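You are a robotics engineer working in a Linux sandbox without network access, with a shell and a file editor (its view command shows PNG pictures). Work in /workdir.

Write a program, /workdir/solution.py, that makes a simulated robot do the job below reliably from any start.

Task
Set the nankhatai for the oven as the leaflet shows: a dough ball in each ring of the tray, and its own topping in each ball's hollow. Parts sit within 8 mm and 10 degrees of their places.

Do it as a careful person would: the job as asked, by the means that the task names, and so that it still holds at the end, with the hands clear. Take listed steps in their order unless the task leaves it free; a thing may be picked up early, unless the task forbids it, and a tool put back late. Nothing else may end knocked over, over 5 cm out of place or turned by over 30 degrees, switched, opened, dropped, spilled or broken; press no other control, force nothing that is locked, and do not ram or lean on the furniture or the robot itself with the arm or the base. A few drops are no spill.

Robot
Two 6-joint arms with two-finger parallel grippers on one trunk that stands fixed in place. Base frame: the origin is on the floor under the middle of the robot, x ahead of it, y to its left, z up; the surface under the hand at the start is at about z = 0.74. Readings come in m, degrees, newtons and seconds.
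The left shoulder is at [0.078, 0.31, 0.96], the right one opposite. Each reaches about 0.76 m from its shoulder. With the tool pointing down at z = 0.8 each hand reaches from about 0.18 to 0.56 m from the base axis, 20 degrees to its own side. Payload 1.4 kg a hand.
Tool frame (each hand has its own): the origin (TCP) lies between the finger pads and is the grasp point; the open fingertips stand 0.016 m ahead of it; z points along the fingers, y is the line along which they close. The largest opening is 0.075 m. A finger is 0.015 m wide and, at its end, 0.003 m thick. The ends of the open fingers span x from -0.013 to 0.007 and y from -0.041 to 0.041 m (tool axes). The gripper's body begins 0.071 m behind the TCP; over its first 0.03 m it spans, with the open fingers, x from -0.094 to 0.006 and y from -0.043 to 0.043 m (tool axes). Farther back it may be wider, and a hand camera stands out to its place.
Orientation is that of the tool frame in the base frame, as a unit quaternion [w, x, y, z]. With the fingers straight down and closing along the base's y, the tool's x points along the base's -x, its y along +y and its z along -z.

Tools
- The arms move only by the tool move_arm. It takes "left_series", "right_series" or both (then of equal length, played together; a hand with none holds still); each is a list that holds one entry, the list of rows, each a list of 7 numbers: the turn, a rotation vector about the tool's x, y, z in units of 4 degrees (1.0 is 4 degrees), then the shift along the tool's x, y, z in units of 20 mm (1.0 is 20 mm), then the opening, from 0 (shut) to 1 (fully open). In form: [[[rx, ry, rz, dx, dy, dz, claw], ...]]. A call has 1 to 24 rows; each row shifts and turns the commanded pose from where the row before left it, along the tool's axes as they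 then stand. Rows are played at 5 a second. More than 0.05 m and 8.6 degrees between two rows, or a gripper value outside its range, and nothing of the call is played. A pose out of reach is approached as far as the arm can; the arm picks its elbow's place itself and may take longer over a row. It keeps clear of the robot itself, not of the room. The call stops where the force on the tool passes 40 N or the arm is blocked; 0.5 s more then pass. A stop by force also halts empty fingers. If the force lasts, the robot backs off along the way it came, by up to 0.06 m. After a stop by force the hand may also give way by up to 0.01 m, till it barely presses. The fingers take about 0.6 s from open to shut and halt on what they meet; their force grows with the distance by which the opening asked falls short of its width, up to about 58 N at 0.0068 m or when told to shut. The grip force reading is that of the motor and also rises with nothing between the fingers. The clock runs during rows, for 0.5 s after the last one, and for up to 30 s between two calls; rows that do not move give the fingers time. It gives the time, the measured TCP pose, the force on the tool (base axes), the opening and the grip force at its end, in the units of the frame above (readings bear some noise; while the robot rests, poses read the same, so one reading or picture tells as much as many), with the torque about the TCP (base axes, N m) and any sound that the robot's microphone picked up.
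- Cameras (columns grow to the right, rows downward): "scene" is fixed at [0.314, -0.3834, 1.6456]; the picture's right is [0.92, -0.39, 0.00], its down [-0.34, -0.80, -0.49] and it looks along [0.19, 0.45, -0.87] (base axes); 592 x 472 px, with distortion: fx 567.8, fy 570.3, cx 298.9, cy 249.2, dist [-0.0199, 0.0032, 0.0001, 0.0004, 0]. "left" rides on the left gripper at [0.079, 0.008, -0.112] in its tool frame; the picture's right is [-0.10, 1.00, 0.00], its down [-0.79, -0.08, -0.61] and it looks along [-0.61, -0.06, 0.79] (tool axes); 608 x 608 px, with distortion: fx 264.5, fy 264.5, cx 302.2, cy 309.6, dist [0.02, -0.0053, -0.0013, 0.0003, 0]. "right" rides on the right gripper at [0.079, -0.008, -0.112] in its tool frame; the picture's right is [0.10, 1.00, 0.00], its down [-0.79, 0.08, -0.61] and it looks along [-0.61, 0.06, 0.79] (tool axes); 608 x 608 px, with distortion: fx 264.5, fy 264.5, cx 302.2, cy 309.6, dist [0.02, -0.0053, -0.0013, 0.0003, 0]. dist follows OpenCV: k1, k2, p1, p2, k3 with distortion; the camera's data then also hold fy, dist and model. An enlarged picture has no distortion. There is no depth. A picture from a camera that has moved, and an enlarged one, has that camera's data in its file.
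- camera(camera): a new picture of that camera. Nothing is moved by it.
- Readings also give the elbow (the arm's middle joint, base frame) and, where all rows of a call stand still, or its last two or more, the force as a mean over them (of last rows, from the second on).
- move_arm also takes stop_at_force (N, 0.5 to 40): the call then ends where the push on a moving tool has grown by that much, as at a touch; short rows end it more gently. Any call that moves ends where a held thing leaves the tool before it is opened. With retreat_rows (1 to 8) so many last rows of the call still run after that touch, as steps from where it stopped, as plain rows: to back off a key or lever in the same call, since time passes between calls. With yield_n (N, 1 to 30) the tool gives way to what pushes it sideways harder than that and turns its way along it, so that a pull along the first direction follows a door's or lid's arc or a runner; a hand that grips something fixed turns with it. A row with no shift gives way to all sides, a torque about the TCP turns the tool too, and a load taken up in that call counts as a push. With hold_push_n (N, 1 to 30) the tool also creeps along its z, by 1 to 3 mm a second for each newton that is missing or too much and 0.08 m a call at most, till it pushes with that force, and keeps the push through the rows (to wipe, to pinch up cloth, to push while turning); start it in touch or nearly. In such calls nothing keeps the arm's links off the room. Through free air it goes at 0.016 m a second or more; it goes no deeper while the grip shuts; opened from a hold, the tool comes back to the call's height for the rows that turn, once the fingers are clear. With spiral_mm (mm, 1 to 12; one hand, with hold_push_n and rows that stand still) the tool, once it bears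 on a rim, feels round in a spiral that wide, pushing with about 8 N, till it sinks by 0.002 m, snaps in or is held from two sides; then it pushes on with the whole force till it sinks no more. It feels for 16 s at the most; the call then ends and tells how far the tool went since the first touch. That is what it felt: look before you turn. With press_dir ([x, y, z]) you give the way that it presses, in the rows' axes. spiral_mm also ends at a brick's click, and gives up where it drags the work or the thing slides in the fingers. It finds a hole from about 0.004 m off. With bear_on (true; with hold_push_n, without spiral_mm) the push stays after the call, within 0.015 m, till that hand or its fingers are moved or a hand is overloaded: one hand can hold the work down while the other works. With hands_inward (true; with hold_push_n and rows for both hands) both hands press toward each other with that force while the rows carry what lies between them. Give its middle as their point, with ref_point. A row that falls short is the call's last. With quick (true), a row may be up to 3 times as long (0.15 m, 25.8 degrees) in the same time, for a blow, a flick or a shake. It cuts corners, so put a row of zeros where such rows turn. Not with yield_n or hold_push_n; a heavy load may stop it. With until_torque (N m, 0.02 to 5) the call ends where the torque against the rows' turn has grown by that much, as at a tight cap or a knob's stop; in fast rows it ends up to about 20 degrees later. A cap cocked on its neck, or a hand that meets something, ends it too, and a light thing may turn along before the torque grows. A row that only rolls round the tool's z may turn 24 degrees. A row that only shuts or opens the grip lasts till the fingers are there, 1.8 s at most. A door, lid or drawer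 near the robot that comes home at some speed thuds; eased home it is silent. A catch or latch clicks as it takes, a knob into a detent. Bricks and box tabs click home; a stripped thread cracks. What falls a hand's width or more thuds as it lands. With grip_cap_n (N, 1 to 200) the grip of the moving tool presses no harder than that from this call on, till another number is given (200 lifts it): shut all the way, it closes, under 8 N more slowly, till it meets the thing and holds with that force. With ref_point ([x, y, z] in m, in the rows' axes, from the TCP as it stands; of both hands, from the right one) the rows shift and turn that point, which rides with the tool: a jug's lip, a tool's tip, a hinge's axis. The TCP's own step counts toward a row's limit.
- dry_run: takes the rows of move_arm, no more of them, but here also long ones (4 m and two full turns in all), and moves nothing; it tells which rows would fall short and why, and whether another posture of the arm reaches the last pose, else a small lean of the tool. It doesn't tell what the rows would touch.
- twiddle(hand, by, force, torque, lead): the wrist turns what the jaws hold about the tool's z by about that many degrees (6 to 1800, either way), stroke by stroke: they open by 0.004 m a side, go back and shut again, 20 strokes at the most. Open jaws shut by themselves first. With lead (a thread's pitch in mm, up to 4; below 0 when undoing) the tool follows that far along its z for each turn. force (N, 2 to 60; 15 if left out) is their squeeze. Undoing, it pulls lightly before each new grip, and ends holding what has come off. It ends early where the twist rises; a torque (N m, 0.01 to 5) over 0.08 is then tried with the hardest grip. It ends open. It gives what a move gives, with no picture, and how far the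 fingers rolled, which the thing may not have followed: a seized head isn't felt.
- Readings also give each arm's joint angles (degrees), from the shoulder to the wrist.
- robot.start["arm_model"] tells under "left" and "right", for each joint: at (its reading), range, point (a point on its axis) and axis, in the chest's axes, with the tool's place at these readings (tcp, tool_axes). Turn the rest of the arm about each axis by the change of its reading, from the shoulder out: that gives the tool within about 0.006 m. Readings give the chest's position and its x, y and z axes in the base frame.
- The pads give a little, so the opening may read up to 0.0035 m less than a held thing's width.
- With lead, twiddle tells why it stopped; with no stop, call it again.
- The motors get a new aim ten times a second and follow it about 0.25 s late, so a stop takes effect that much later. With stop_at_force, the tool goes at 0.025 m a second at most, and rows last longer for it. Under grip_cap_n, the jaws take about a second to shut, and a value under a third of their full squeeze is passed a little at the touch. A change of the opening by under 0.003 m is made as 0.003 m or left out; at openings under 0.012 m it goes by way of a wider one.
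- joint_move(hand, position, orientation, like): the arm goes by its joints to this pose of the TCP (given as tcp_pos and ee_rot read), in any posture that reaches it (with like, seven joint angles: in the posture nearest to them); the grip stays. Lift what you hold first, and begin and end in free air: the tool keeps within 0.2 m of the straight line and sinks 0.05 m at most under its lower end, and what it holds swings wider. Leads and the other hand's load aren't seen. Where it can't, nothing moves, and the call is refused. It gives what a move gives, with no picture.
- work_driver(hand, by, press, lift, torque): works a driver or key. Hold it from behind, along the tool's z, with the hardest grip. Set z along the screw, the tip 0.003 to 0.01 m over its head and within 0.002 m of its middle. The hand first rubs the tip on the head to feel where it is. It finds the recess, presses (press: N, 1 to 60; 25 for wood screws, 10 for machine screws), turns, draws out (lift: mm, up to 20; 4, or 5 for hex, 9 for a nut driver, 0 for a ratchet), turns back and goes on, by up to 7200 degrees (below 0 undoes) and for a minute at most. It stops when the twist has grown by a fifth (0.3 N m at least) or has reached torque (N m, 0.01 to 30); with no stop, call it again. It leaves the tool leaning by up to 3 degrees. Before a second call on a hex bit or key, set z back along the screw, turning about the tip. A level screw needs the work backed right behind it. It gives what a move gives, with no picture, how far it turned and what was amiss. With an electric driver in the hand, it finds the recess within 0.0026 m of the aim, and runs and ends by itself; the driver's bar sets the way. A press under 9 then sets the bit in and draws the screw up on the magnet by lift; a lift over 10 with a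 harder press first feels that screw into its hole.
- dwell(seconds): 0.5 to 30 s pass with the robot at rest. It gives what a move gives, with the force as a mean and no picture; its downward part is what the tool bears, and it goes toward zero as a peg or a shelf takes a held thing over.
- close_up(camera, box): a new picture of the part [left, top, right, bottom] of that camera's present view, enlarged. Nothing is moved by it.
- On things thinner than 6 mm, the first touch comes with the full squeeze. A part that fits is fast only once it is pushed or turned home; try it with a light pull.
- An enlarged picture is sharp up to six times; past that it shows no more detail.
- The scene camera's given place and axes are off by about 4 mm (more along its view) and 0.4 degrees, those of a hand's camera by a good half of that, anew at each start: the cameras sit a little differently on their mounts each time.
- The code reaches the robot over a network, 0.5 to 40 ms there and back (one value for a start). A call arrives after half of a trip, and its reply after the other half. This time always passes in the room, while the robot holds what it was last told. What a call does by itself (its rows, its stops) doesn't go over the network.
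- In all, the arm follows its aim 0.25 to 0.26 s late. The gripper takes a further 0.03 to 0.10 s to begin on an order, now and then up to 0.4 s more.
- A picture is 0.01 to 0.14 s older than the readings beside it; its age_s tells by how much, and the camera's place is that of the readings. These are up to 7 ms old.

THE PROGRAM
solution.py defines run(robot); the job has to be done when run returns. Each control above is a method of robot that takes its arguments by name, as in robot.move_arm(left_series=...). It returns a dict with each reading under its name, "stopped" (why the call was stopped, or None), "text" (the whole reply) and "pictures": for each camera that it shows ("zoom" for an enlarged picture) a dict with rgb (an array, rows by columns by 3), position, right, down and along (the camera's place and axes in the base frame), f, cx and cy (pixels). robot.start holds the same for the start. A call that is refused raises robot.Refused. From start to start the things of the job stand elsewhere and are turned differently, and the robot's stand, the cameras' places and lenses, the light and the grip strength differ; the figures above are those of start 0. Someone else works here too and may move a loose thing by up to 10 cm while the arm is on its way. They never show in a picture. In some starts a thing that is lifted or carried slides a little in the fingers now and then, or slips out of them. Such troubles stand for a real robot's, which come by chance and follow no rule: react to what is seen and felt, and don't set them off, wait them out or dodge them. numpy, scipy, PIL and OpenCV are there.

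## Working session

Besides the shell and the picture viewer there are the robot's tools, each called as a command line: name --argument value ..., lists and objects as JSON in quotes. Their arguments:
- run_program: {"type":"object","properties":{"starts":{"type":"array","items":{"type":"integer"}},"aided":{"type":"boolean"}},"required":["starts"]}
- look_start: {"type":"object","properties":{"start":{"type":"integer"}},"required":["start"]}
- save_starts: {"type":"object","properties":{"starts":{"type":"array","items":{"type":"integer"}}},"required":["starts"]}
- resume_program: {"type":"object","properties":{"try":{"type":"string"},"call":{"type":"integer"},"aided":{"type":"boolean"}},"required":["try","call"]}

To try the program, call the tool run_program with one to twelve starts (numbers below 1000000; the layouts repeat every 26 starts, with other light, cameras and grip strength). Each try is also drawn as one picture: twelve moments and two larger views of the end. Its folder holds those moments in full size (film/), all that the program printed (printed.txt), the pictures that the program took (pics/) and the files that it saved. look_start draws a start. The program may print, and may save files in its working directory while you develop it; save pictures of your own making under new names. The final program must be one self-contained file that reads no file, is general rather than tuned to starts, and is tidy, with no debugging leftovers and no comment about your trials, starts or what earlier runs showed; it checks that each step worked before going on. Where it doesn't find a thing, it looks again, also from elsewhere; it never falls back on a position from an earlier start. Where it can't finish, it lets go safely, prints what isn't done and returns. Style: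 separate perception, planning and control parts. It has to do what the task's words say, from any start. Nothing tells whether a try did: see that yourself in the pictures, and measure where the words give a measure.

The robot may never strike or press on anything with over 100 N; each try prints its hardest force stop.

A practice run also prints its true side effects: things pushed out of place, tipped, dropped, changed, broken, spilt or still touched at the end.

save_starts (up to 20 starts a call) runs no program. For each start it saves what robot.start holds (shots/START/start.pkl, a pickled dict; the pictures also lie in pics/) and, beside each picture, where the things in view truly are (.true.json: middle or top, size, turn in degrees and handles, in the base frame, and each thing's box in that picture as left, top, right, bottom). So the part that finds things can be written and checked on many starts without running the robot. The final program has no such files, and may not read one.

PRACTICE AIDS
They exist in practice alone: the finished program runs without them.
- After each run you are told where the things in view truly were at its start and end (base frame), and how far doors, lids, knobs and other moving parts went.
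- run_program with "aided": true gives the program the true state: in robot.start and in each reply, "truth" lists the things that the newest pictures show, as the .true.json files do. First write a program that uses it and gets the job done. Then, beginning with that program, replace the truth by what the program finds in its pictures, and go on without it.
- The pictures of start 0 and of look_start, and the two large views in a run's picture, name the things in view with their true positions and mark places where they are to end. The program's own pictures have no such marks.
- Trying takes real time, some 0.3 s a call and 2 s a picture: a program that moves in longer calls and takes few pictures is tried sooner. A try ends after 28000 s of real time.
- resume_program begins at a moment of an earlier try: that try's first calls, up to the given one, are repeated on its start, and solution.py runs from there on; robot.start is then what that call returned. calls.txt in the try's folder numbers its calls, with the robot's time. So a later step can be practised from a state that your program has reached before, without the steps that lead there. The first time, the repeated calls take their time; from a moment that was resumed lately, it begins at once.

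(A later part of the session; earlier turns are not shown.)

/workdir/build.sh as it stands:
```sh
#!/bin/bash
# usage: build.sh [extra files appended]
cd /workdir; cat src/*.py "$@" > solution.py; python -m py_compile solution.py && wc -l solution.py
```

```bash
cd /workdir; sed -n 176,200p runs/035_start161/trace.txt | cut -c1-190; grep -h "G nut" runs/034_start111/trace.txt | head -75 | cut -c1-150; cat dev/t_tmp.py | head -40 | cut -c1-200
```

```text
[510 1075s]   settle True calls 7 miss [ 1.5  0.6  0.8] rot [ 0.3 -0.1  0.4] elbow 80 F [-4.1, 0.3, 1.4]
[511 1076s]   opening 17.1 -> 17.6 calls 1 0.9s grip 0.3
[512 1078s]   opening 36.0 -> 35.6 calls 1 1.8s grip 0.0
[513 1079s]   opening 16.1 -> 17.3 calls 1 0.9s grip 2.3
[514 1079s]   hold [ 0.0  0.0  0.0] [ 0.0  0.0  0.0]  w17.3/2.3N t160 
[518 1084s]   hold [ 0.0  0.0  0.0] [ 0.0  0.0  0.0]  w17.3/2.5N t108 
[521 1090s]   hold [ 0.0  0.0  0.0] [ 0.0  0.0  0.0]  w17.3/2.6N t89 
[523 1094s]   settle True calls 2 miss [ 0.7  0.6  0.8] rot [-0.1 -0.2  0.4] elbow 125 F [-1.4, -1.5, 3.6]
[524 1095s]   opening 25.0 -> 25.2 calls 1 0.7s grip 0.1
[530 1106s] inspect cherry [ 333.9 -265.7  749.0] t90 yaw-86 31  
[530 1106s] PLAN cherry right w17.8 gap6.0 y95 p45 r7 r0.29 -> ring 5 [ 542.3   44.9  765.0] t4 yaw105 y-81 p-42 r3 drop 6.1 risk 1.10 2.3s
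[533 1117s]   remeasure cherry [-0.3 -0.2 -0.4] ok 
[536 1123s]   settle True calls 3 miss [-1.2  0.4 -0.9] rot [ 0.3  0.3 -0.6] elbow 121 F [-2.1, 0.8, 2.3]
[537 1125s]   opening 16.9 -> 17.3 calls 1 1.6s grip 0.1
[538 1126s]   opening 29.8 -> 30.2 calls 1 1.0s grip 0.1
[539 1127s]   opening 15.9 -> 16.2 calls 1 0.9s grip 0.1
[540 1128s]   opening 29.8 -> 29.9 calls 1 0.9s grip 0.0
[541 1129s]   opening 14.9 -> 16.2 calls 1 1.0s grip 6.5
[542 1129s]   hold [ 0.0  0.0  0.0] [ 0.0  0.0  0.0]  w16.2/6.5N t90 
[546 1135s]   hold [ 0.0  0.0  0.0] [ 0.0  0.0  0.0]  w15.8/9.2N t33 
[551 1148s]   hold [ 0.0  0.0  0.0] [ 0.0  0.0  0.0]  w15.8/9.5N t4 
[552 1151s]   settle True calls 1 miss [ 0.9 -0.3  1.1] rot [ 0.1 -0.4  0.1] elbow 49 F [-0.3, -0.1, 1.1]
[553 1152s]   opening 24.8 -> 24.8 calls 1 0.9s grip 0.0
[565 1174s] inspect cherry [ 539.9   46.7  761.4] t101 yaw-67 BAD1,1,0,1  PLACE off [-2.3  1.8 -3.6] turn 101.2 ring None
[565 1174s] PLAN cherry left w18.0 gap3.0 y-67 p42 r-0 r1.17 -> ring None [ 300.0  300.0  749.3] t26 yaw-86 y95 p-33 r2 drop 0.8 risk 2.90 2.1s
[238 338s] G nut0 (20.05, 20.8, 0.1, 0.7, 20.8, 0.1, 0.7, 0, 11.45, 9.8, 10.4, 4.1, 0.9, 10.4, 4.1, 0.9)
[242 342s] G nut0 (19.65, 19.4, 0.0, 1.0, 19.4, 0.1, 0.7, 1, 11.45, 9.4, 9.9, 6.4, 1.0, 9.9, 6.8, 0.7)
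[246 346s] G nut0 (19.15, 19.0, 0.1, 0.7, 19.0, 0.0, 0.8, 1, 11.45, 9.0, 9.6, 0.2, 1.6, 9.6, 0.1, 0.8)
[250 349s] G nut0 (18.85, 18.6, 0.1, 0.9, 18.6, 0.0, 0.8, 1, 11.45, 10.6, 10.6, 0.0, 0.9, 10.6, 0.0, 0.7)
[252 351s] G nut0 (19.85, 19.5, 0.1, 0.9, 19.5, 0.1, 0.9, 0, 11.45, 9.5, 9.1, 0.1, 1.0, 9.1, 0.1, 1.0)
[256 354s] G nut0 (18.35, 18.2, 0.0, 1.1, 18.2, 0.1, 0.8, 1, 11.45, 9.2, 10.2, 0.0, 0.9, 10.2, 0.1, 0.7)
[260 358s] G nut0 (20.45, 20.2, 0.0, 1.0, 20.2, 0.1, 0.7, 1, 11.45, 11.2, 11.2, 0.0, 0.9, 11.2, 0.1, 0.8)
[264 361s] G nut0 (19.45, 19.2, 0.0, 0.9, 19.2, 0.0, 0.7, 1, 11.45, 9.2, 10.2, 0.0, 0.8, 10.2, 0.2, 0.7)
[266 363s] G nut0 (19.45, 19.2, 0.0, 1.0, 19.2, 0.0, 1.0, 0, 11.45, 10.2, 10.2, 0.1, 0.7, 10.2, 0.1, 0.7)
[270 366s] G nut0 (18.45, 18.2, 0.0, 0.9, 18.2, 0.0, 0.8, 1, 11.45, 9.2, 10.2, 0.1, 0.7, 10.2, 0.1, 0.7)
[274 369s] G nut0 (19.45, 19.2, 0.0, 0.8, 19.2, 0.1, 0.7, 1, 11.45, 9.2, 10.2, 0.1, 0.9, 10.2, 0.0, 0.8)
[278 372s] G nut0 (18.45, 18.2, 0.0, 0.9, 18.2, 0.0, 0.8, 1, 11.45, 9.2, 10.2, 0.0, 0.9, 10.2, 0.0, 0.7)
[280 374s] G nut0 (19.45, 19.2, 0.1, 1.0, 19.2, 0.1, 1.0, 0, 11.45, 10.2, 10.2, 0.0, 0.9, 10.2, 0.0, 0.9)
[284 377s] G nut0 (19.45, 19.2, 0.1, 0.9, 19.2, 0.1, 0.8, 1, 11.45, 9.2, 10.2, 0.2, 0.9, 10.2, 0.1, 0.7)
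[288 381s] G nut0 (18.45, 18.2, 0.0, 1.0, 18.2, 0.1, 0.7, 1, 11.45, 11.2, 11.2, 0.1, 1.0, 11.2, 0.0, 0.7)
[292 384s] G nut0 (17.45, 17.3, 0.1, 0.9, 17.3, 0.2, 0.8, 1, 11.45, 9.3, 10.2, 0.1, 0.7, 10.2, 0.0, 0.7)
[294 386s] G nut0 (19.45, 19.2, 0.0, 1.0, 19.2, 0.0, 1.0, 0, 11.45, 11.2, 11.2, 0.0, 0.9, 11.2, 0.0, 0.9)
[298 389s] G nut0 (20.45, 20.2, 0.1, 1.0, 20.2, 0.1, 0.7, 1, 11.45, 11.2, 11.2, 0.0, 0.9, 11.2, 0.1, 0.8)
[302 392s] G nut0 (20.45, 20.2, 0.1, 0.9, 20.2, 0.1, 0.7, 1, 11.45, 11.2, 11.2, 0.0, 1.0, 11.2, 0.0, 0.7)
[306 396s] G nut0 (20.45, 20.2, 0.1, 0.9, 20.2, 0.0, 0.8, 1, 11.45, 9.2, 10.2, 0.0, 0.9, 10.2, 0.0, 0.7)
[308 398s] G nut0 (18.45, 18.2, 0.1, 1.0, 18.2, 0.1, 1.0, 0, 11.45, 11.2, 11.2, 0.0, 0.9, 11.2, 0.0, 0.9)
[312 401s] G nut0 (19.45, 19.2, 0.1, 1.0, 19.2, 0.0, 0.7, 1, 11.45, 9.2, 10.2, 0.1, 0.9, 10.2, 0.0, 0.8)
[316 404s] G nut0 (19.45, 19.2, 0.2, 0.7, 19.2, 0.0, 0.7, 1, 11.45, 10.2, 10.2, 0.0, 1.2, 10.2, 0.1, 0.7)
[320 408s] G nut0 (19.45, 19.2, 0.0, 1.0, 19.2, 0.1, 0.7, 1, 11.45, 10.2, 10.2, 0.1, 0.9, 10.2, 0.2, 0.8)
[322 409s] G nut0 (18.45, 18.2, 0.0, 0.7, 18.2, 0.0, 0.7, 0, 11.45, 9.2, 10.2, 0.0, 0.9, 10.2, 0.0, 0.9)
[326 413s] G nut0 (20.45, 20.2, 0.2, 1.0, 20.2, 0.0, 0.7, 1, 11.45, 11.2, 11.2, 0.1, 1.0, 11.2, 0.1, 0.7)
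[330 416s] G nut0 (19.45, 19.2, 0.1, 0.9, 19.2, 0.0, 0.8, 1, 11.45, 10.2, 10.2, 0.1, 0.7, 10.2, 0.0, 0.7)
[334 419s] G nut0 (20.45, 20.2, 0.1, 0.8, 20.2, 0.1, 0.7, 1, 11.45, 9.2, 10.2, 0.1, 0.9, 10.2, 0.0, 0.8)
[336 421s] G nut0 (18.45, 18.2, 0.0, 0.9, 18.2, 0.0, 0.9, 0, 11.45, 9.2, 10.2, 0.1, 0.9, 10.2, 0.1, 0.9)
[340 424s] G nut0 (18.45, 18.2, 0.2, 1.0, 18.2, 0.0, 0.7, 1, 11.45, 9.2, 10.2, 0.1, 1.0, 10.2, 0.0, 0.7)
[344 428s] G nut0 (18.45, 18.2, 0.0, 0.9, 18.2, 0.1, 0.8, 1, 11.45, 11.2, 11.2, 0.1, 0.9, 11.2, 0.1, 0.8)
[348 431s] G nut0 (20.45, 20.2, 0.1, 0.7, 20.2, 0.0, 0.7, 1, 11.45, 10.2, 10.2, 0.1, 1.0, 10.2, 0.1, 0.7)
[350 433s] G nut0 (19.45, 19.2, 0.1, 0.9, 19.2, 0.1, 0.9, 0, 11.45, 10.2, 10.2, 0.1, 1.0, 10.2, 0.1, 1.0)
[354 436s] G nut0 (19.45, 19.2, 0.1, 0.9, 19.2, 0.0, 0.8, 1, 11.45, 10.2, 10.2, 0.1, 0.9, 10.2, 0.2, 0.7)
[358 440s] G nut0 (18.45, 18.2, 0.2, 1.0, 18.2, 0.2, 0.7, 1, 11.45, 11.2, 11.2, 0.0, 1.1, 11.2, 0.1, 0.8)
[362 442s] G nut0 (18.45, 18.2, 0.2, 0.7, 18.2, 0.0, 0.7, 1, 11.45, 11.2, 11.2, 0.1, 0.8, 11.2, 0.0, 0.7)
[364 444s] G nut0 (18.45, 18.2, 0.1, 0.9, 18.2, 0.1, 0.9, 0, 11.45, 9.2, 10.2, 0.1, 1.0, 10.2, 0.1, 1.0)
[368 448s] G nut0 (19.45, 19.2, 0.2, 0.9, 19.2, 0.0, 0.8, 1, 11.45, 11.2, 11.2, 0.1, 0.7, 11.2, 0.2, 0.7)
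[372 451s] G nut0 (18.45, 18.2, 0.0, 0.8, 18.2, 0.1, 0.7, 1, 11.45, 10.2, 10.2, 0.0, 0.9, 10.2, 0.1, 0.8)
[376 454s] G nut0 (19.45, 19.2, 0.1, 0.7, 19.2, 0.1, 0.7, 1, 11.45, 11.2, 11.2, 0.1, 0.8, 11.2, 0.1, 0.7)
[378 455s] G nut0 (18.45, 18.2, 0.1, 1.0, 18.2, 0.1, 1.0, 0, 11.45, 9.2, 10.2, 0.1, 0.7, 10.2, 0.1, 0.7)
[382 459s] G nut0 (19.45, 19.2, 0.0, 0.9, 19.2, 0.0, 0.8, 1, 11.45, 10.2, 10.2, 0.0, 1.1, 10.2, 0.1, 0.7)
[386 462s] G nut0 (18.45, 18.2, 0.1, 1.0, 18.2, 0.0, 0.7, 1, 11.45, 10.2, 10.2, 0.0, 0.9, 10.2, 0.1, 0.8)
[390 466s] G nut0 (20.45, 20.2, 0.2, 0.9, 20.2, 0.1, 0.8, 1, 11.45, 10.2, 10.2, 0.0, 0.9, 10.2, 0.1, 0.7)
[392 467s] G nut0 (20.45, 20.2, 0.1, 1.0, 20.2, 0.1, 1.0, 0, 11.45, 10.2, 10.2, 0.0, 0.9, 10.2, 0.0, 0.9)
[396 471s] G nut0 (18.45, 18.2, 0.0, 0.9, 18.2, 0.0, 0.8, 1, 11.45, 10.2, 10.2, 0.1, 0.9, 10.2, 0.1, 0.8)
[400 474s] G nut0 (18.45, 18.2, 0.0, 0.9, 18.2, 0.1, 0.7, 1, 11.45, 11.2, 11.2, 0.0, 0.8, 11.2, 0.1, 0.7)
[404 477s] G nut0 (19.45, 19.2, 0.0, 0.9, 19.2, 0.1, 0.8, 1, 11.45, 10.2, 10.2, 0.0, 0.7, 10.2, 0.2, 0.8)
[406 479s] G nut0 (20.45, 20.2, 0.1, 0.9, 20.2, 0.1, 0.9, 0, 11.45, 11.2, 11.2, 0.1, 0.9, 11.2, 0.1, 0.9)
[410 482s] G nut0 (19.45, 19.2, 0.0, 1.0, 19.2, 0.1, 0.7, 1, 11.45, 10.2, 10.2, 0.1, 0.9, 10.2, 0.2, 0.8)
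[414 485s] G nut0 (18.45, 18.2, 0.0, 0.7, 18.2, 0.1, 0.7, 1, 11.45, 9.2, 10.2, 0.0, 1.0, 10.2, 0.0, 0.7)
[418 489s] G nut0 (18.45, 18.2, 0.1, 0.9, 18.2, 0.1, 0.8, 1, 11.45, 11.2, 11.2, 0.0, 0.7, 11.2, 0.1, 0.8)
[420 491s] G nut0 (19.45, 19.2, 0.0, 1.1, 19.2, 0.0, 1.1, 0, 11.45, 11.2, 11.2, 0.0, 0.9, 11.2, 0.0, 0.9)
[424 494s] G nut0 (19.45, 19.2, 0.2, 0.8, 19.2, 0.0, 0.7, 1, 11.45, 11.2, 11.2, 0.2, 0.9, 11.2, 0.1, 0.8)
[428 497s] G nut0 (20.45, 20.2, 0.1, 0.9, 20.2, 0.0, 0.7, 1, 11.45, 9.2, 10.2, 0.1, 1.0, 10.2, 0.0, 0.7)
[432 500s] G nut0 (19.45, 19.2, 0.0, 1.0, 19.2, 0.0, 0.7, 1, 11.45, 9.2, 10.2, 0.1, 0.9, 10.2, 0.1, 0.8)
[434 502s] G nut0 (19.45, 19.2, 0.0, 0.7, 19.2, 0.0, 0.7, 0, 11.45, 10.2, 10.2, 0.1, 0.9, 10.2, 0.1, 0.9)
[438 506s] G nut0 (20.45, 20.2, 0.1, 1.0, 20.2, 0.0, 0.7, 1, 11.45, 10.2, 10.2, 0.1, 1.0, 10.2, 0.2, 0.7)
[442 509s] G nut0 (19.45, 19.2, 0.0, 0.9, 19.2, 0.0, 0.8, 1, 11.45, 9.2, 10.2, 0.0, 0.7, 10.2, 0.0, 0.7)
[446 512s] G nut0 (18.45, 18.2, 0.1, 1.0, 18.2, 0.1, 0.7, 1, 11.45, 10.2, 10.2, 0.0, 0.9, 10.2, 0.0, 0.8)
[448 514s] G nut0 (18.45, 18.2, 0.0, 0.9, 18.2, 0.0, 0.9, 0, 11.45, 10.2, 10.2, 0.1, 1.0, 10.2, 0.1, 1.0)
[452 517s] G nut0 (20.45, 20.2, 0.0, 0.7, 20.2, 0.1, 0.7, 1, 11.45, 10.2, 10.2, 0.0, 1.0, 10.2, 0.2, 0.7)
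[456 520s] G nut0 (20.45, 20.2, 0.0, 1.0, 20.2, 0.0, 0.7, 1, 11.45, 10.2, 10.2, 0.0, 0.9, 10.2, 0.1, 0.8)
[460 524s] G nut0 (18.45, 18.2, 0.0, 0.9, 18.2, 0.1, 0.7, 1, 11.45, 10.2, 10.2, 0.0, 0.8, 10.2, 0.1, 0.7)
[462 525s] G nut0 (20.45, 20.2, 0.0, 1.0, 20.2, 0.0, 1.0, 0, 11.45, 10.2, 10.2, 0.1, 0.9, 10.2, 0.1, 0.9)
[466 529s] G nut0 (20.45, 20.2, 0.1, 0.7, 20.2, 0.0, 0.8, 1, 11.45, 11.2, 11.2, 0.1, 1.1, 11.2, 0.0, 0.7)
[470 532s] G nut0 (17.45, 17.3, 0.0, 0.9, 17.3, 0.0, 0.8, 1, 11.45, 9.3, 10.2, 0.0, 0.9, 10.2, 0.0, 0.8)
[474 535s] G nut0 (20.45, 20.2, 0.0, 0.7, 20.2, 0.1, 0.7, 1, 11.45, 10.2, 10.2, 0.0, 1.0, 10.2, 0.0, 0.7)
[476 537s] G nut0 (17.45, 17.3, 0.1, 0.9, 17.3, 0.1, 0.9, 0, 11.45, 10.3, 10.2, 0.1, 1.0, 10.2, 0.1, 1.0)
[480 540s] G nut0 (19.45, 19.2, 0.1, 0.7, 19.2, 0.1, 0.7, 1, 11.45, 10.2, 10.2, 0.0, 1.0, 10.2, 0.2, 0.7)
[494 568s] G nut0 (16.25, 16.2, 0.0, 1.3, 16.2, 0.0, 1.3, 0, 10.0, 9.2, 10.1, 0.1, 0.9, 10.1, 0.1, 0.9)
[498 571s] G nut0 (16.35, 16.2, 0.1, 1.0, 16.2, 0.0, 0.7, 1, 10.0, 9.2, 10.1, 0.0, 0.7, 10.1, 0.0, 0.7)
[502 575s] G nut0 (18.35, 18.1, 0.0, 1.0, 18.1, 0.0, 0.7, 1, 10.0, 8.1, 7.7, 24.9, 1.0, 7.8, 28.6, 1.3)
[506 578s] G nut1 (17.05, 16.5, 0.0, 0.9, 16.5, 0.0, 0.8, 1, 8.8, 7.5, 8.3, 6.7, 0.9, 8.3, 6.3, 0.8)
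[508 580s] G nut1 (17.55, 17.3, 0.0, 1.1, 17.3, 0.0, 1.1, 0, 8.8, 7.3, 8.2, 8.2, 0.9, 8.2, 8.2, 0.9)
import pickle,glob,collections,numpy as np
for f in sorted(glob.glob('../runs/019_*/log.pkl')):
    G=pickle.load(open(f,'rb'))['grips'];print(f[8:19])
    A=collections.defaultdict(list)
    for g in G:
        if g['tag']=='air': A[float(g['ask'])].append(g['res'][-1][0]);A[round(float(g['ask']+g['step']),1)].append(g['pre'][-1][0])
    print('  air',' '.join('%.1f>%s'%(k,'/'.join('%.1f'%x for x in sorted(set(v)))) for k,v in sorted(A.items())))
    B=collections.defaultdict(list)
    for g in G:
        if g['tag']!='air': B[round(float(g['ask']+g['step']),1)].append(g['pre'][-1][0])
    print('  pre',' '.join('%.1f>%s'%(k,'/'.join('%.1f'%x for x in sorted(set(v)))) for k,v in sorted(B.items()) if k>43))
    for ask in (37.9,38.6,39.3,40):
        R=[g for g in G if g['tag']!='air' and g['ask']==ask];kick=[g['res'][-1][0]-ask<-0.7 or g['res'][0][2] for g in R]
        c=collections.Counter((g['res'][-1][0],'F' if g['res'][-1][1]>0.3 else '-') for g,k in zip(R,kick) if not k)
        print('  ',ask,'kicks %d/%d'%(sum(kick),len(R)),' '.join('%.1f%s:%d'%(*k,n) for k,n in sorted(c.items())))
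```

```bash
cd /workdir; ./build.sh; cat src/a_base.py src/b_shapes.py src/c_model.py
```

```text
2371 solution.py
"""Sets nankhatai for the oven: a dough ball in each ring of the tray, then a topping in each hollow.

Parts, in order: geometry and known shapes, arm model, perception, planning, control, the job.
Lengths are in metres and angles in radians; poses are 4 x 4 matrices in the base frame.
"""
from collections import Counter
from contextlib import suppress
from dataclasses import dataclass, replace
from functools import cache

import cv2
import numpy as np
from scipy.linalg import block_diag
from scipy.optimize import least_squares
from scipy.spatial import cKDTree
from scipy.spatial.transform import Rotation

MM = 0.001
DEG = np.pi / 180
UP = np.array([0.0, 0.0, 1.0])


# ======================================================================================
# Geometry
# ======================================================================================

def turn(axis, angle):
    """Rotation matrices about one coordinate axis."""
    i, j = [(1, 2), (2, 0), (0, 1)][axis]
    matrix = np.zeros(np.shape(angle) + (3, 3))
    matrix[..., axis, axis] = 1
    matrix[..., i, i] = matrix[..., j, j] = np.cos(angle)
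    matrix[..., j, i] = np.sin(angle)
    matrix[..., i, j] = -np.sin(angle)
    return matrix


def spin(vector):
    """Rotation matrices of rotation vectors."""
    vector = np.array(vector, float)
    return Rotation.from_rotvec(vector.reshape(-1, 3)).as_matrix().reshape(vector.shape + (3,))


def rotation_between(start, end):
    """Rotation vectors (base axes) that turn the poses `start` into the poses `end`."""
    relative = end[..., :3, :3] @ np.swapaxes(start[..., :3, :3], -1, -2)
    return Rotation.from_matrix(relative.reshape(-1, 3, 3)).as_rotvec().reshape(relative.shape[:-1])


def frame(rotation=np.eye(3), position=(0.0, 0.0, 0.0)):
    pose = np.zeros(np.broadcast_shapes(np.shape(rotation)[:-2], np.shape(position)[:-1]) + (4, 4))
    pose[..., :3, :3], pose[..., :3, 3], pose[..., 3, 3] = rotation, position, 1
    return pose


def inverse(pose):
    back = np.swapaxes(pose[..., :3, :3], -1, -2)
    return frame(back, -(back @ pose[..., :3, 3:])[..., 0])


def apply(pose, points):
    """Points of a pose's frame in the outer frame: many points for each pose, or one point."""
    points = np.asarray(points, float)
    if points.ndim == 1:
        return pose[..., :3, :3] @ points + pose[..., :3, 3]
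    offset = pose[:3, 3] if pose.ndim == 2 else pose[..., None, :3, 3]
    return points @ np.swapaxes(pose[..., :3, :3], -1, -2) + offset


def shifted(pose, offset):
    return frame(pose[..., :3, :3], pose[..., :3, 3] + offset)


def nudged(pose, change):
    """The pose shifted by change[:3] and turned about its own origin by change[3:], in base axes."""
    return frame(spin(change[3:]) @ pose[:3, :3], pose[:3, 3] + change[:3])


def difference(start, end):
    """The six numbers by which `nudged` takes `start` to `end`."""
    return np.concatenate([end[..., :3, 3] - start[..., :3, 3], rotation_between(start, end)], -1)


def length(vectors):
    return np.linalg.norm(vectors, axis=-1)


def unit(vectors):
    return vectors / np.maximum(length(vectors), 1e-12)[..., None]


def heading(angle):
    return np.stack([np.cos(angle), np.sin(angle), np.zeros_like(angle)], -1)


def bearing(vector):
    return np.arctan2(vector[..., 1], vector[..., 0])


def wrap(angle, period=2 * np.pi):
    return (angle + period / 2) % period - period / 2


def tilt(pose):
    return np.arccos(np.clip(pose[..., 2, 2], -1, 1))


def at_height(eye, point, z):
    """Where the ray from an eye through a point is at this height."""
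    return eye + (point - eye) * (z - eye[2]) / (point[2] - eye[2])


def combinations(*values):
    """Every combination of the given values, as one flat array for each argument."""
    return [grid.ravel() for grid in np.meshgrid(*values, indexing="ij")]


def hand_rotation(yaw, pitch, roll=0.0):
    """Fingers down, leaning toward the heading `yaw` by `pitch`; `roll` slopes the closing line."""
    return turn(2, yaw) @ turn(0, roll) @ turn(1, -np.asarray(pitch)) @ np.diag([-1.0, 1.0, -1.0])


# ======================================================================================
# Known shapes, and what the leaflet asks for
# ======================================================================================

TABLE_Z, LINER_Z, BOARD_Z, RIM_Z, CLUTTER_Z = 0.740, 0.744, 0.748, 0.753, 0.785
TRAY_SIZE, FLOOR_SIZE, LINER_SIZE = np.array([[0.29, 0.24], [0.278, 0.228], [0.2644, 0.2152]])
RING_RADIUS = 0.0249
# Ring centres in the tray's frame, far row first; x runs along the rows, to the right.
RINGS = np.array([[0.08505 * column, 0.06805 * row, 0.0] for row in (1, 0, -1) for column in (-1, 0, 1)])
# The leaflet's steps: what goes into which row. Nuts lie along the row, narrow end to the right.
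ROWS = {"cardamom": 0, "rose": 1, "cocoa": 2, "almond": 0, "cherry": 1, "pistachio": 2}
MOST_SHIFT, MOST_TURN = 8 * MM, 10 * DEG


@dataclass(eq=False)
class Shape:
    """A part as a stack of level rings round its middle, right way up; x points to a nut's narrow end."""

    rings: np.ndarray           # ring, corner, coordinate
    is_round: bool
    grip_axes: list             # lines along which it can be pinched: direction, angle it may be off by, risk
    squeeze: float              # by how much the fingers fall short of its width to hold it without a dent
    softness: float = 1e-4      # by what share a grip may change its width
    most_grip: float = 15.0     # newtons with which it may be carried

    def __post_init__(self):
        self.corners = self.rings.reshape(-1, 3)
        self.radius = length(self.corners).max()
        self.height = np.ptp(self.corners[:, 2])
        levels, areas = self.rings.mean(1), self.rings[..., :2].var(1).sum(1)
        self.centre_of_mass = np.average(levels, 0, areas * np.convolve(np.diff(levels[:, 2]), [1, 1]))
        closed = np.concatenate([self.rings[:1] * [0, 0, 1], self.rings, self.rings[-1:] * [0, 0, 1]])
        closed = np.concatenate([closed, closed[:, :1]], 1)
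        self.skin = cv2.resize(closed, (20 * int(self.radius / MM), 24 * len(closed))).reshape(-1, 3)
        self.dots = np.vstack([self.corners, self.skin[::len(self.skin) // 200 | 1]])


def turned_rings(profile, corners):
    spokes = heading(np.linspace(0, 2 * np.pi, corners, endpoint=False))
    return MM * np.array([radius * spokes + z * UP for radius, z in profile])


def nut_rings(size, taper):
    x, y, _ = heading(np.linspace(0, 2 * np.pi, 20, endpoint=False)).T
    y = y * (1 - taper * x)
    levels = [(0.54, -1), (0.868, -0.69), (1, -0.19), (0.932, 0.4), (0.652, 0.836), (0.24, 1)]
    return MM * np.array(size) / 2 * [np.column_stack([s * x, s * y / y.max(), z + 0 * x]) for s, z in levels]


def nut_axes(lengthwise_risk):
    return [(axis, 8 * DEG, risk) for axis, risk in zip(np.eye(3), (lengthwise_risk, 0.0, 0.0))]


ALL_ROUND = [(axis, 4 * DEG, 0.0) for axis in heading(np.linspace(0, np.pi, 24, endpoint=False))]
ROUND_THE_WAIST = [(axis, 4 * DEG, 0.15) for axis in turn(0, DEG * np.array([22, 45, 68, 112, 135, 158])) @ UP]
BALL = Shape(turned_rings([(17, -8.5), (19.7, -6.7), (20.7, -2.65), (20.3, 2.35), (18.5, 6.4), (15.9, 8.5),
                           (12.5, 5.5)], 48), True, ALL_ROUND, 3.3 * MM, 0.035)
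HOLLOW_FLOOR = 5.5 * MM * UP
CHERRY = Shape(turned_rings([(6.9, -7), (9, -3.95), (9, 1.05), (6.35, 5.55), (2.25, 7)], 24),
               True, ALL_ROUND + 4 * [(UP, 4 * DEG, 0.0)], 1.05 * MM, most_grip=5.0)
# The cherry's two sharp edges: radius, height, and how steeply the faces on either side of it look up.
CHERRY_CREASES = [(6.9 * MM, -7 * MM, -90 * DEG, -35 * DEG), (6.35 * MM, 5.55 * MM, 30 * DEG, 71 * DEG)]
ALMOND = Shape(nut_rings((23.4, 13.85, 8.9), 0.28), False, nut_axes(0.1), 1.5 * MM)
PISTACHIO = Shape(nut_rings((20.2, 11.45, 10.0), 0.105), False, 4 * nut_axes(0.55) + ROUND_THE_WAIST, 1.3 * MM)
SHAPES = {"cardamom": BALL, "rose": BALL, "cocoa": BALL, "almond": ALMOND, "cherry": CHERRY, "pistachio": PISTACHIO}

# Each material's colours, as a stretch of (log red/green, log green/blue) counted from the liner's.
TINTS = {"liner": [(-0.01, -0.02), (0.03, 0.04)], "wood": [(0.04, -0.02), (0.15, 0.18)],
         "grey": [(-0.14, -0.27), (-0.04, -0.11)], "blue": [(-0.47, -0.55), (-0.32, -0.47)],
         "cardamom": [(-0.10, 0.05), (0.03, 0.30)], "rose": [(0.17, -0.30), (0.36, -0.29)],
         "cocoa": [(0.13, -0.11), (0.30, 0.12)], "almond": [(0.29, 0.12), (0.39, 0.40)],
         "cherry": [(0.60, -0.20), (1.60, -0.33)], "pistachio": [(-0.17, 0.36), (-0.27, 0.75)]}
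BROWNS = {"almond", "cocoa"}    # their colours overlap, so size tells them apart


def same_colour(name):
    return BROWNS if name in BROWNS else {name}

# ======================================================================================
# Arm model
# ======================================================================================

# The ranges of the joints; the first is cut short where the arm would swing into the other one at rest.
JOINT_LIMITS = DEG * np.array([[-148, -88, 16, -88, 2, -118], [59, 118, 150, 88, 178, 118]])
SHOULDER_OFFSET, UPPER_ARM, FOREARM, FOREARM_OFFSET, WRIST_LINK = 0.02, 0.264, 0.245, 0.06, 0.0741
WRIST_TO_TOOL = np.array([0.044, 0.0, 0.1663])
LEAST_ELBOW = 33 * DEG      # with a straighter elbow the hand is no longer where it is read
GEAR_PLAY = 0.16 * DEG
OPEN = 0.075
FINGERTIP = np.array([0.0, 0.0, 0.016])
NO_LOAD = np.zeros((0, 3))      # a load is given by points of it in the tool's frame
CAMERA_MOUNTS = {"left": frame(spin([-0.4963, -0.5472, 1.6009]), [0.0798, 0.0078, -0.1131]),
                 "right": frame(spin([-0.5336, -0.4834, 1.4151]), [0.0793, -0.0076, -0.1114])}

# What the readings may be wrong by, as (expected, spread): joint zeros, sag per N m, gear play,
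# slack that gravity takes up, the camera's mount and the arm's foot.
ARM_ERRORS = {
    "zero": (np.zeros(6), DEG * np.array([1.5, 2, 2, 3, 2, 3])),
    "sag": (DEG * np.array([0, 0.04, 0.02, 0.24, 0.22, 0]), DEG * np.array([0, 0.03, 0.05, 0.15, 0.2, 0])),
    "play": (DEG * np.array([-0.15, -0.05, 0, -0.01, -0.04, -0.03]), DEG * np.full(6, 0.04)),
    "slack": (DEG * np.array([0, 0, 0, 0.11, 0.11, 0]), DEG * np.array([0, 0, 0, 0.05, 0.05, 0])),
    "mount": (np.zeros(6), np.r_[[4 * MM] * 3, [0.3 * DEG] * 3]),
    "foot": (np.zeros(6), np.r_[[15 * MM] * 3, [1.5 * DEG] * 3]),
}


class ArmModel:
    """Kinematics of one arm, with the errors of its readings as far as they have been measured."""

    def __init__(self, side):
        self.side = side
        self.sign = -1 if side == "left" else 1
        self.foot = np.array([0.06, -0.3 * self.sign, 0.96])
        self.nominal_mount = CAMERA_MOUNTS[side]
        self.sightings = []
        self._set_errors(np.zeros(6 * len(ARM_ERRORS)))

    def forward(self, joints):
        """The tool's pose of an arm without errors."""
        swing, upper = self.sign * joints[..., 0], joints[..., 1]
        fore = upper + joints[..., 2]
        wrist = fore + joints[..., 3]
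        out = (SHOULDER_OFFSET + UPPER_ARM * np.sin(upper) + FOREARM * np.sin(fore)
               - FOREARM_OFFSET * np.cos(fore) + WRIST_LINK * np.sin(wrist))
        up = (UPPER_ARM * np.cos(upper) + FOREARM * np.cos(fore) + FOREARM_OFFSET * np.sin(fore)
              + WRIST_LINK * np.cos(wrist))
        rotation = (turn(2, swing) @ turn(1, wrist) @ turn(0, self.sign * (joints[..., 4] - np.pi / 2))
                    @ turn(2, self.sign * joints[..., 5]))
        centre = self.foot + np.stack([out * np.cos(swing), out * np.sin(swing), up], -1)
        return frame(rotation, centre + rotation @ WRIST_TO_TOOL)

    def backward(self, pose, least_elbow=0.0):
        """Joints of an arm without errors; for a pose that is too far, those that come nearest."""
        centre = apply(pose, -WRIST_TO_TOOL) - self.foot
        swing = bearing(centre)
        local = turn(2, -swing) @ pose[..., :3, :3]
        wrist = np.arctan2(local[..., 0, 2], local[..., 2, 2]) % (2 * np.pi)
        out = length(centre[..., :2]) - SHOULDER_OFFSET - WRIST_LINK * np.sin(wrist)
        up = centre[..., 2] - WRIST_LINK * np.cos(wrist)
        link, crook = np.hypot(FOREARM, FOREARM_OFFSET), np.arctan2(FOREARM_OFFSET, FOREARM)
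        bend = np.arccos(np.clip((out ** 2 + up ** 2 - UPPER_ARM ** 2 - link ** 2) / (2 * UPPER_ARM * link), -1, 1))
        bend = np.maximum(bend, least_elbow - crook)
        upper = np.arctan2(out, up) - np.arctan2(link * np.sin(bend), UPPER_ARM + link * np.cos(bend))
        return np.stack([self.sign * swing, upper, bend + crook, wrist - upper - bend - crook,
                         np.pi / 2 - self.sign * np.arcsin(np.clip(local[..., 1, 2], -1, 1)),
                         self.sign * np.arctan2(local[..., 1, 0], local[..., 1, 1])], -1)

    def tool_pose(self, joints, play):
        """Where the fingers really are when these joints are read."""
        return self._base @ self.forward(joints + self._joint_errors(joints, play))

    def camera_pose(self, joints, play):
        return self.tool_pose(joints, play) @ self.mount

    def joints_for(self, pose, play=0.0):
        """The joint readings at which the fingers really have this pose."""
        real = self.backward(inverse(self._base) @ pose, 22 * DEG)
        joints = real - self._joint_errors(real, play)
        return real - self._joint_errors(joints, play)

    def reach_margin(self, pose):
        """By what angle the arm stays inside its ranges at this pose; negative if it cannot get there."""
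        real, read = self.backward(pose), self.joints_for(pose)
        ranges = np.minimum(np.minimum(real, read) - JOINT_LIMITS[0], JOINT_LIMITS[1] - np.maximum(real, read))
        return np.minimum(ranges.min(-1) - 3 * DEG,
                          np.minimum(real[..., 2] - LEAST_ELBOW, read[..., 2] - LEAST_ELBOW + 7 * DEG))

    def learn(self, joints, play, camera, covariance):
        """Refits the errors to one more sighting: a camera pose that was measured at these joints."""
        covariance = covariance + np.diag(np.r_[[0.25 * MM] * 3, [0.04 * DEG] * 3] ** 2)
        self.sightings.append((joints, play, camera, np.linalg.inv(np.linalg.cholesky(covariance))))

        def misfit(errors):
            self._set_errors(errors)
            off = self._sighting_errors()
            size = np.maximum((off ** 2).sum(1, keepdims=True) / 30, 1e-9)
            return np.r_[(off * np.sqrt(np.log1p(size) / size if len(off) > 6 else 1)).ravel(), errors]

        self._set_errors(least_squares(misfit, self._errors, max_nfev=30).x)

    def is_sound(self):
        """Whether errors of a likely size explain all sightings but one."""
        return (length(self._sighting_errors()) > 10).sum() <= 1 and abs(self._errors).max() < 4.5

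    def _sighting_errors(self):
        """By how many of their spreads the sightings differ from the model."""
        joints, play, cameras, weights = map(np.array, zip(*self.sightings))
        return (weights @ difference(self.camera_pose(joints, play), cameras)[..., None])[..., 0]

    def _set_errors(self, errors):
        self._errors = errors
        self._error = {name: expected + spread * values
                       for (name, (expected, spread)), values in zip(ARM_ERRORS.items(), errors.reshape(-1, 6))}
        at_foot = frame(position=self.foot)
        self._base = nudged(at_foot, self._error["foot"]) @ inverse(at_foot)
        self.mount = nudged(self.nominal_mount, self._error["mount"])

    def _joint_errors(self, joints, play):
        upper, fore, wrist = np.moveaxis(np.cumsum(joints[..., 1:4], -1), -1, 0)
        torque = np.zeros_like(joints)
        torque[..., 4] = -0.65 * np.cos(joints[..., 4]) * np.cos(wrist)
        torque[..., 3] = (1.06 + 0.65 * np.sin(joints[..., 4])) * np.sin(wrist)
        torque[..., 2] = torque[..., 3] + 20.1 * (FOREARM * np.sin(fore) - FOREARM_OFFSET * np.cos(fore))
        torque[..., 1] = torque[..., 2] + 31.9 * UPPER_ARM * np.sin(upper)
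        error = self._error
        return error["zero"] + error["sag"] * torque + error["play"] * play + error["slack"] * np.tanh(torque / 0.06)
```

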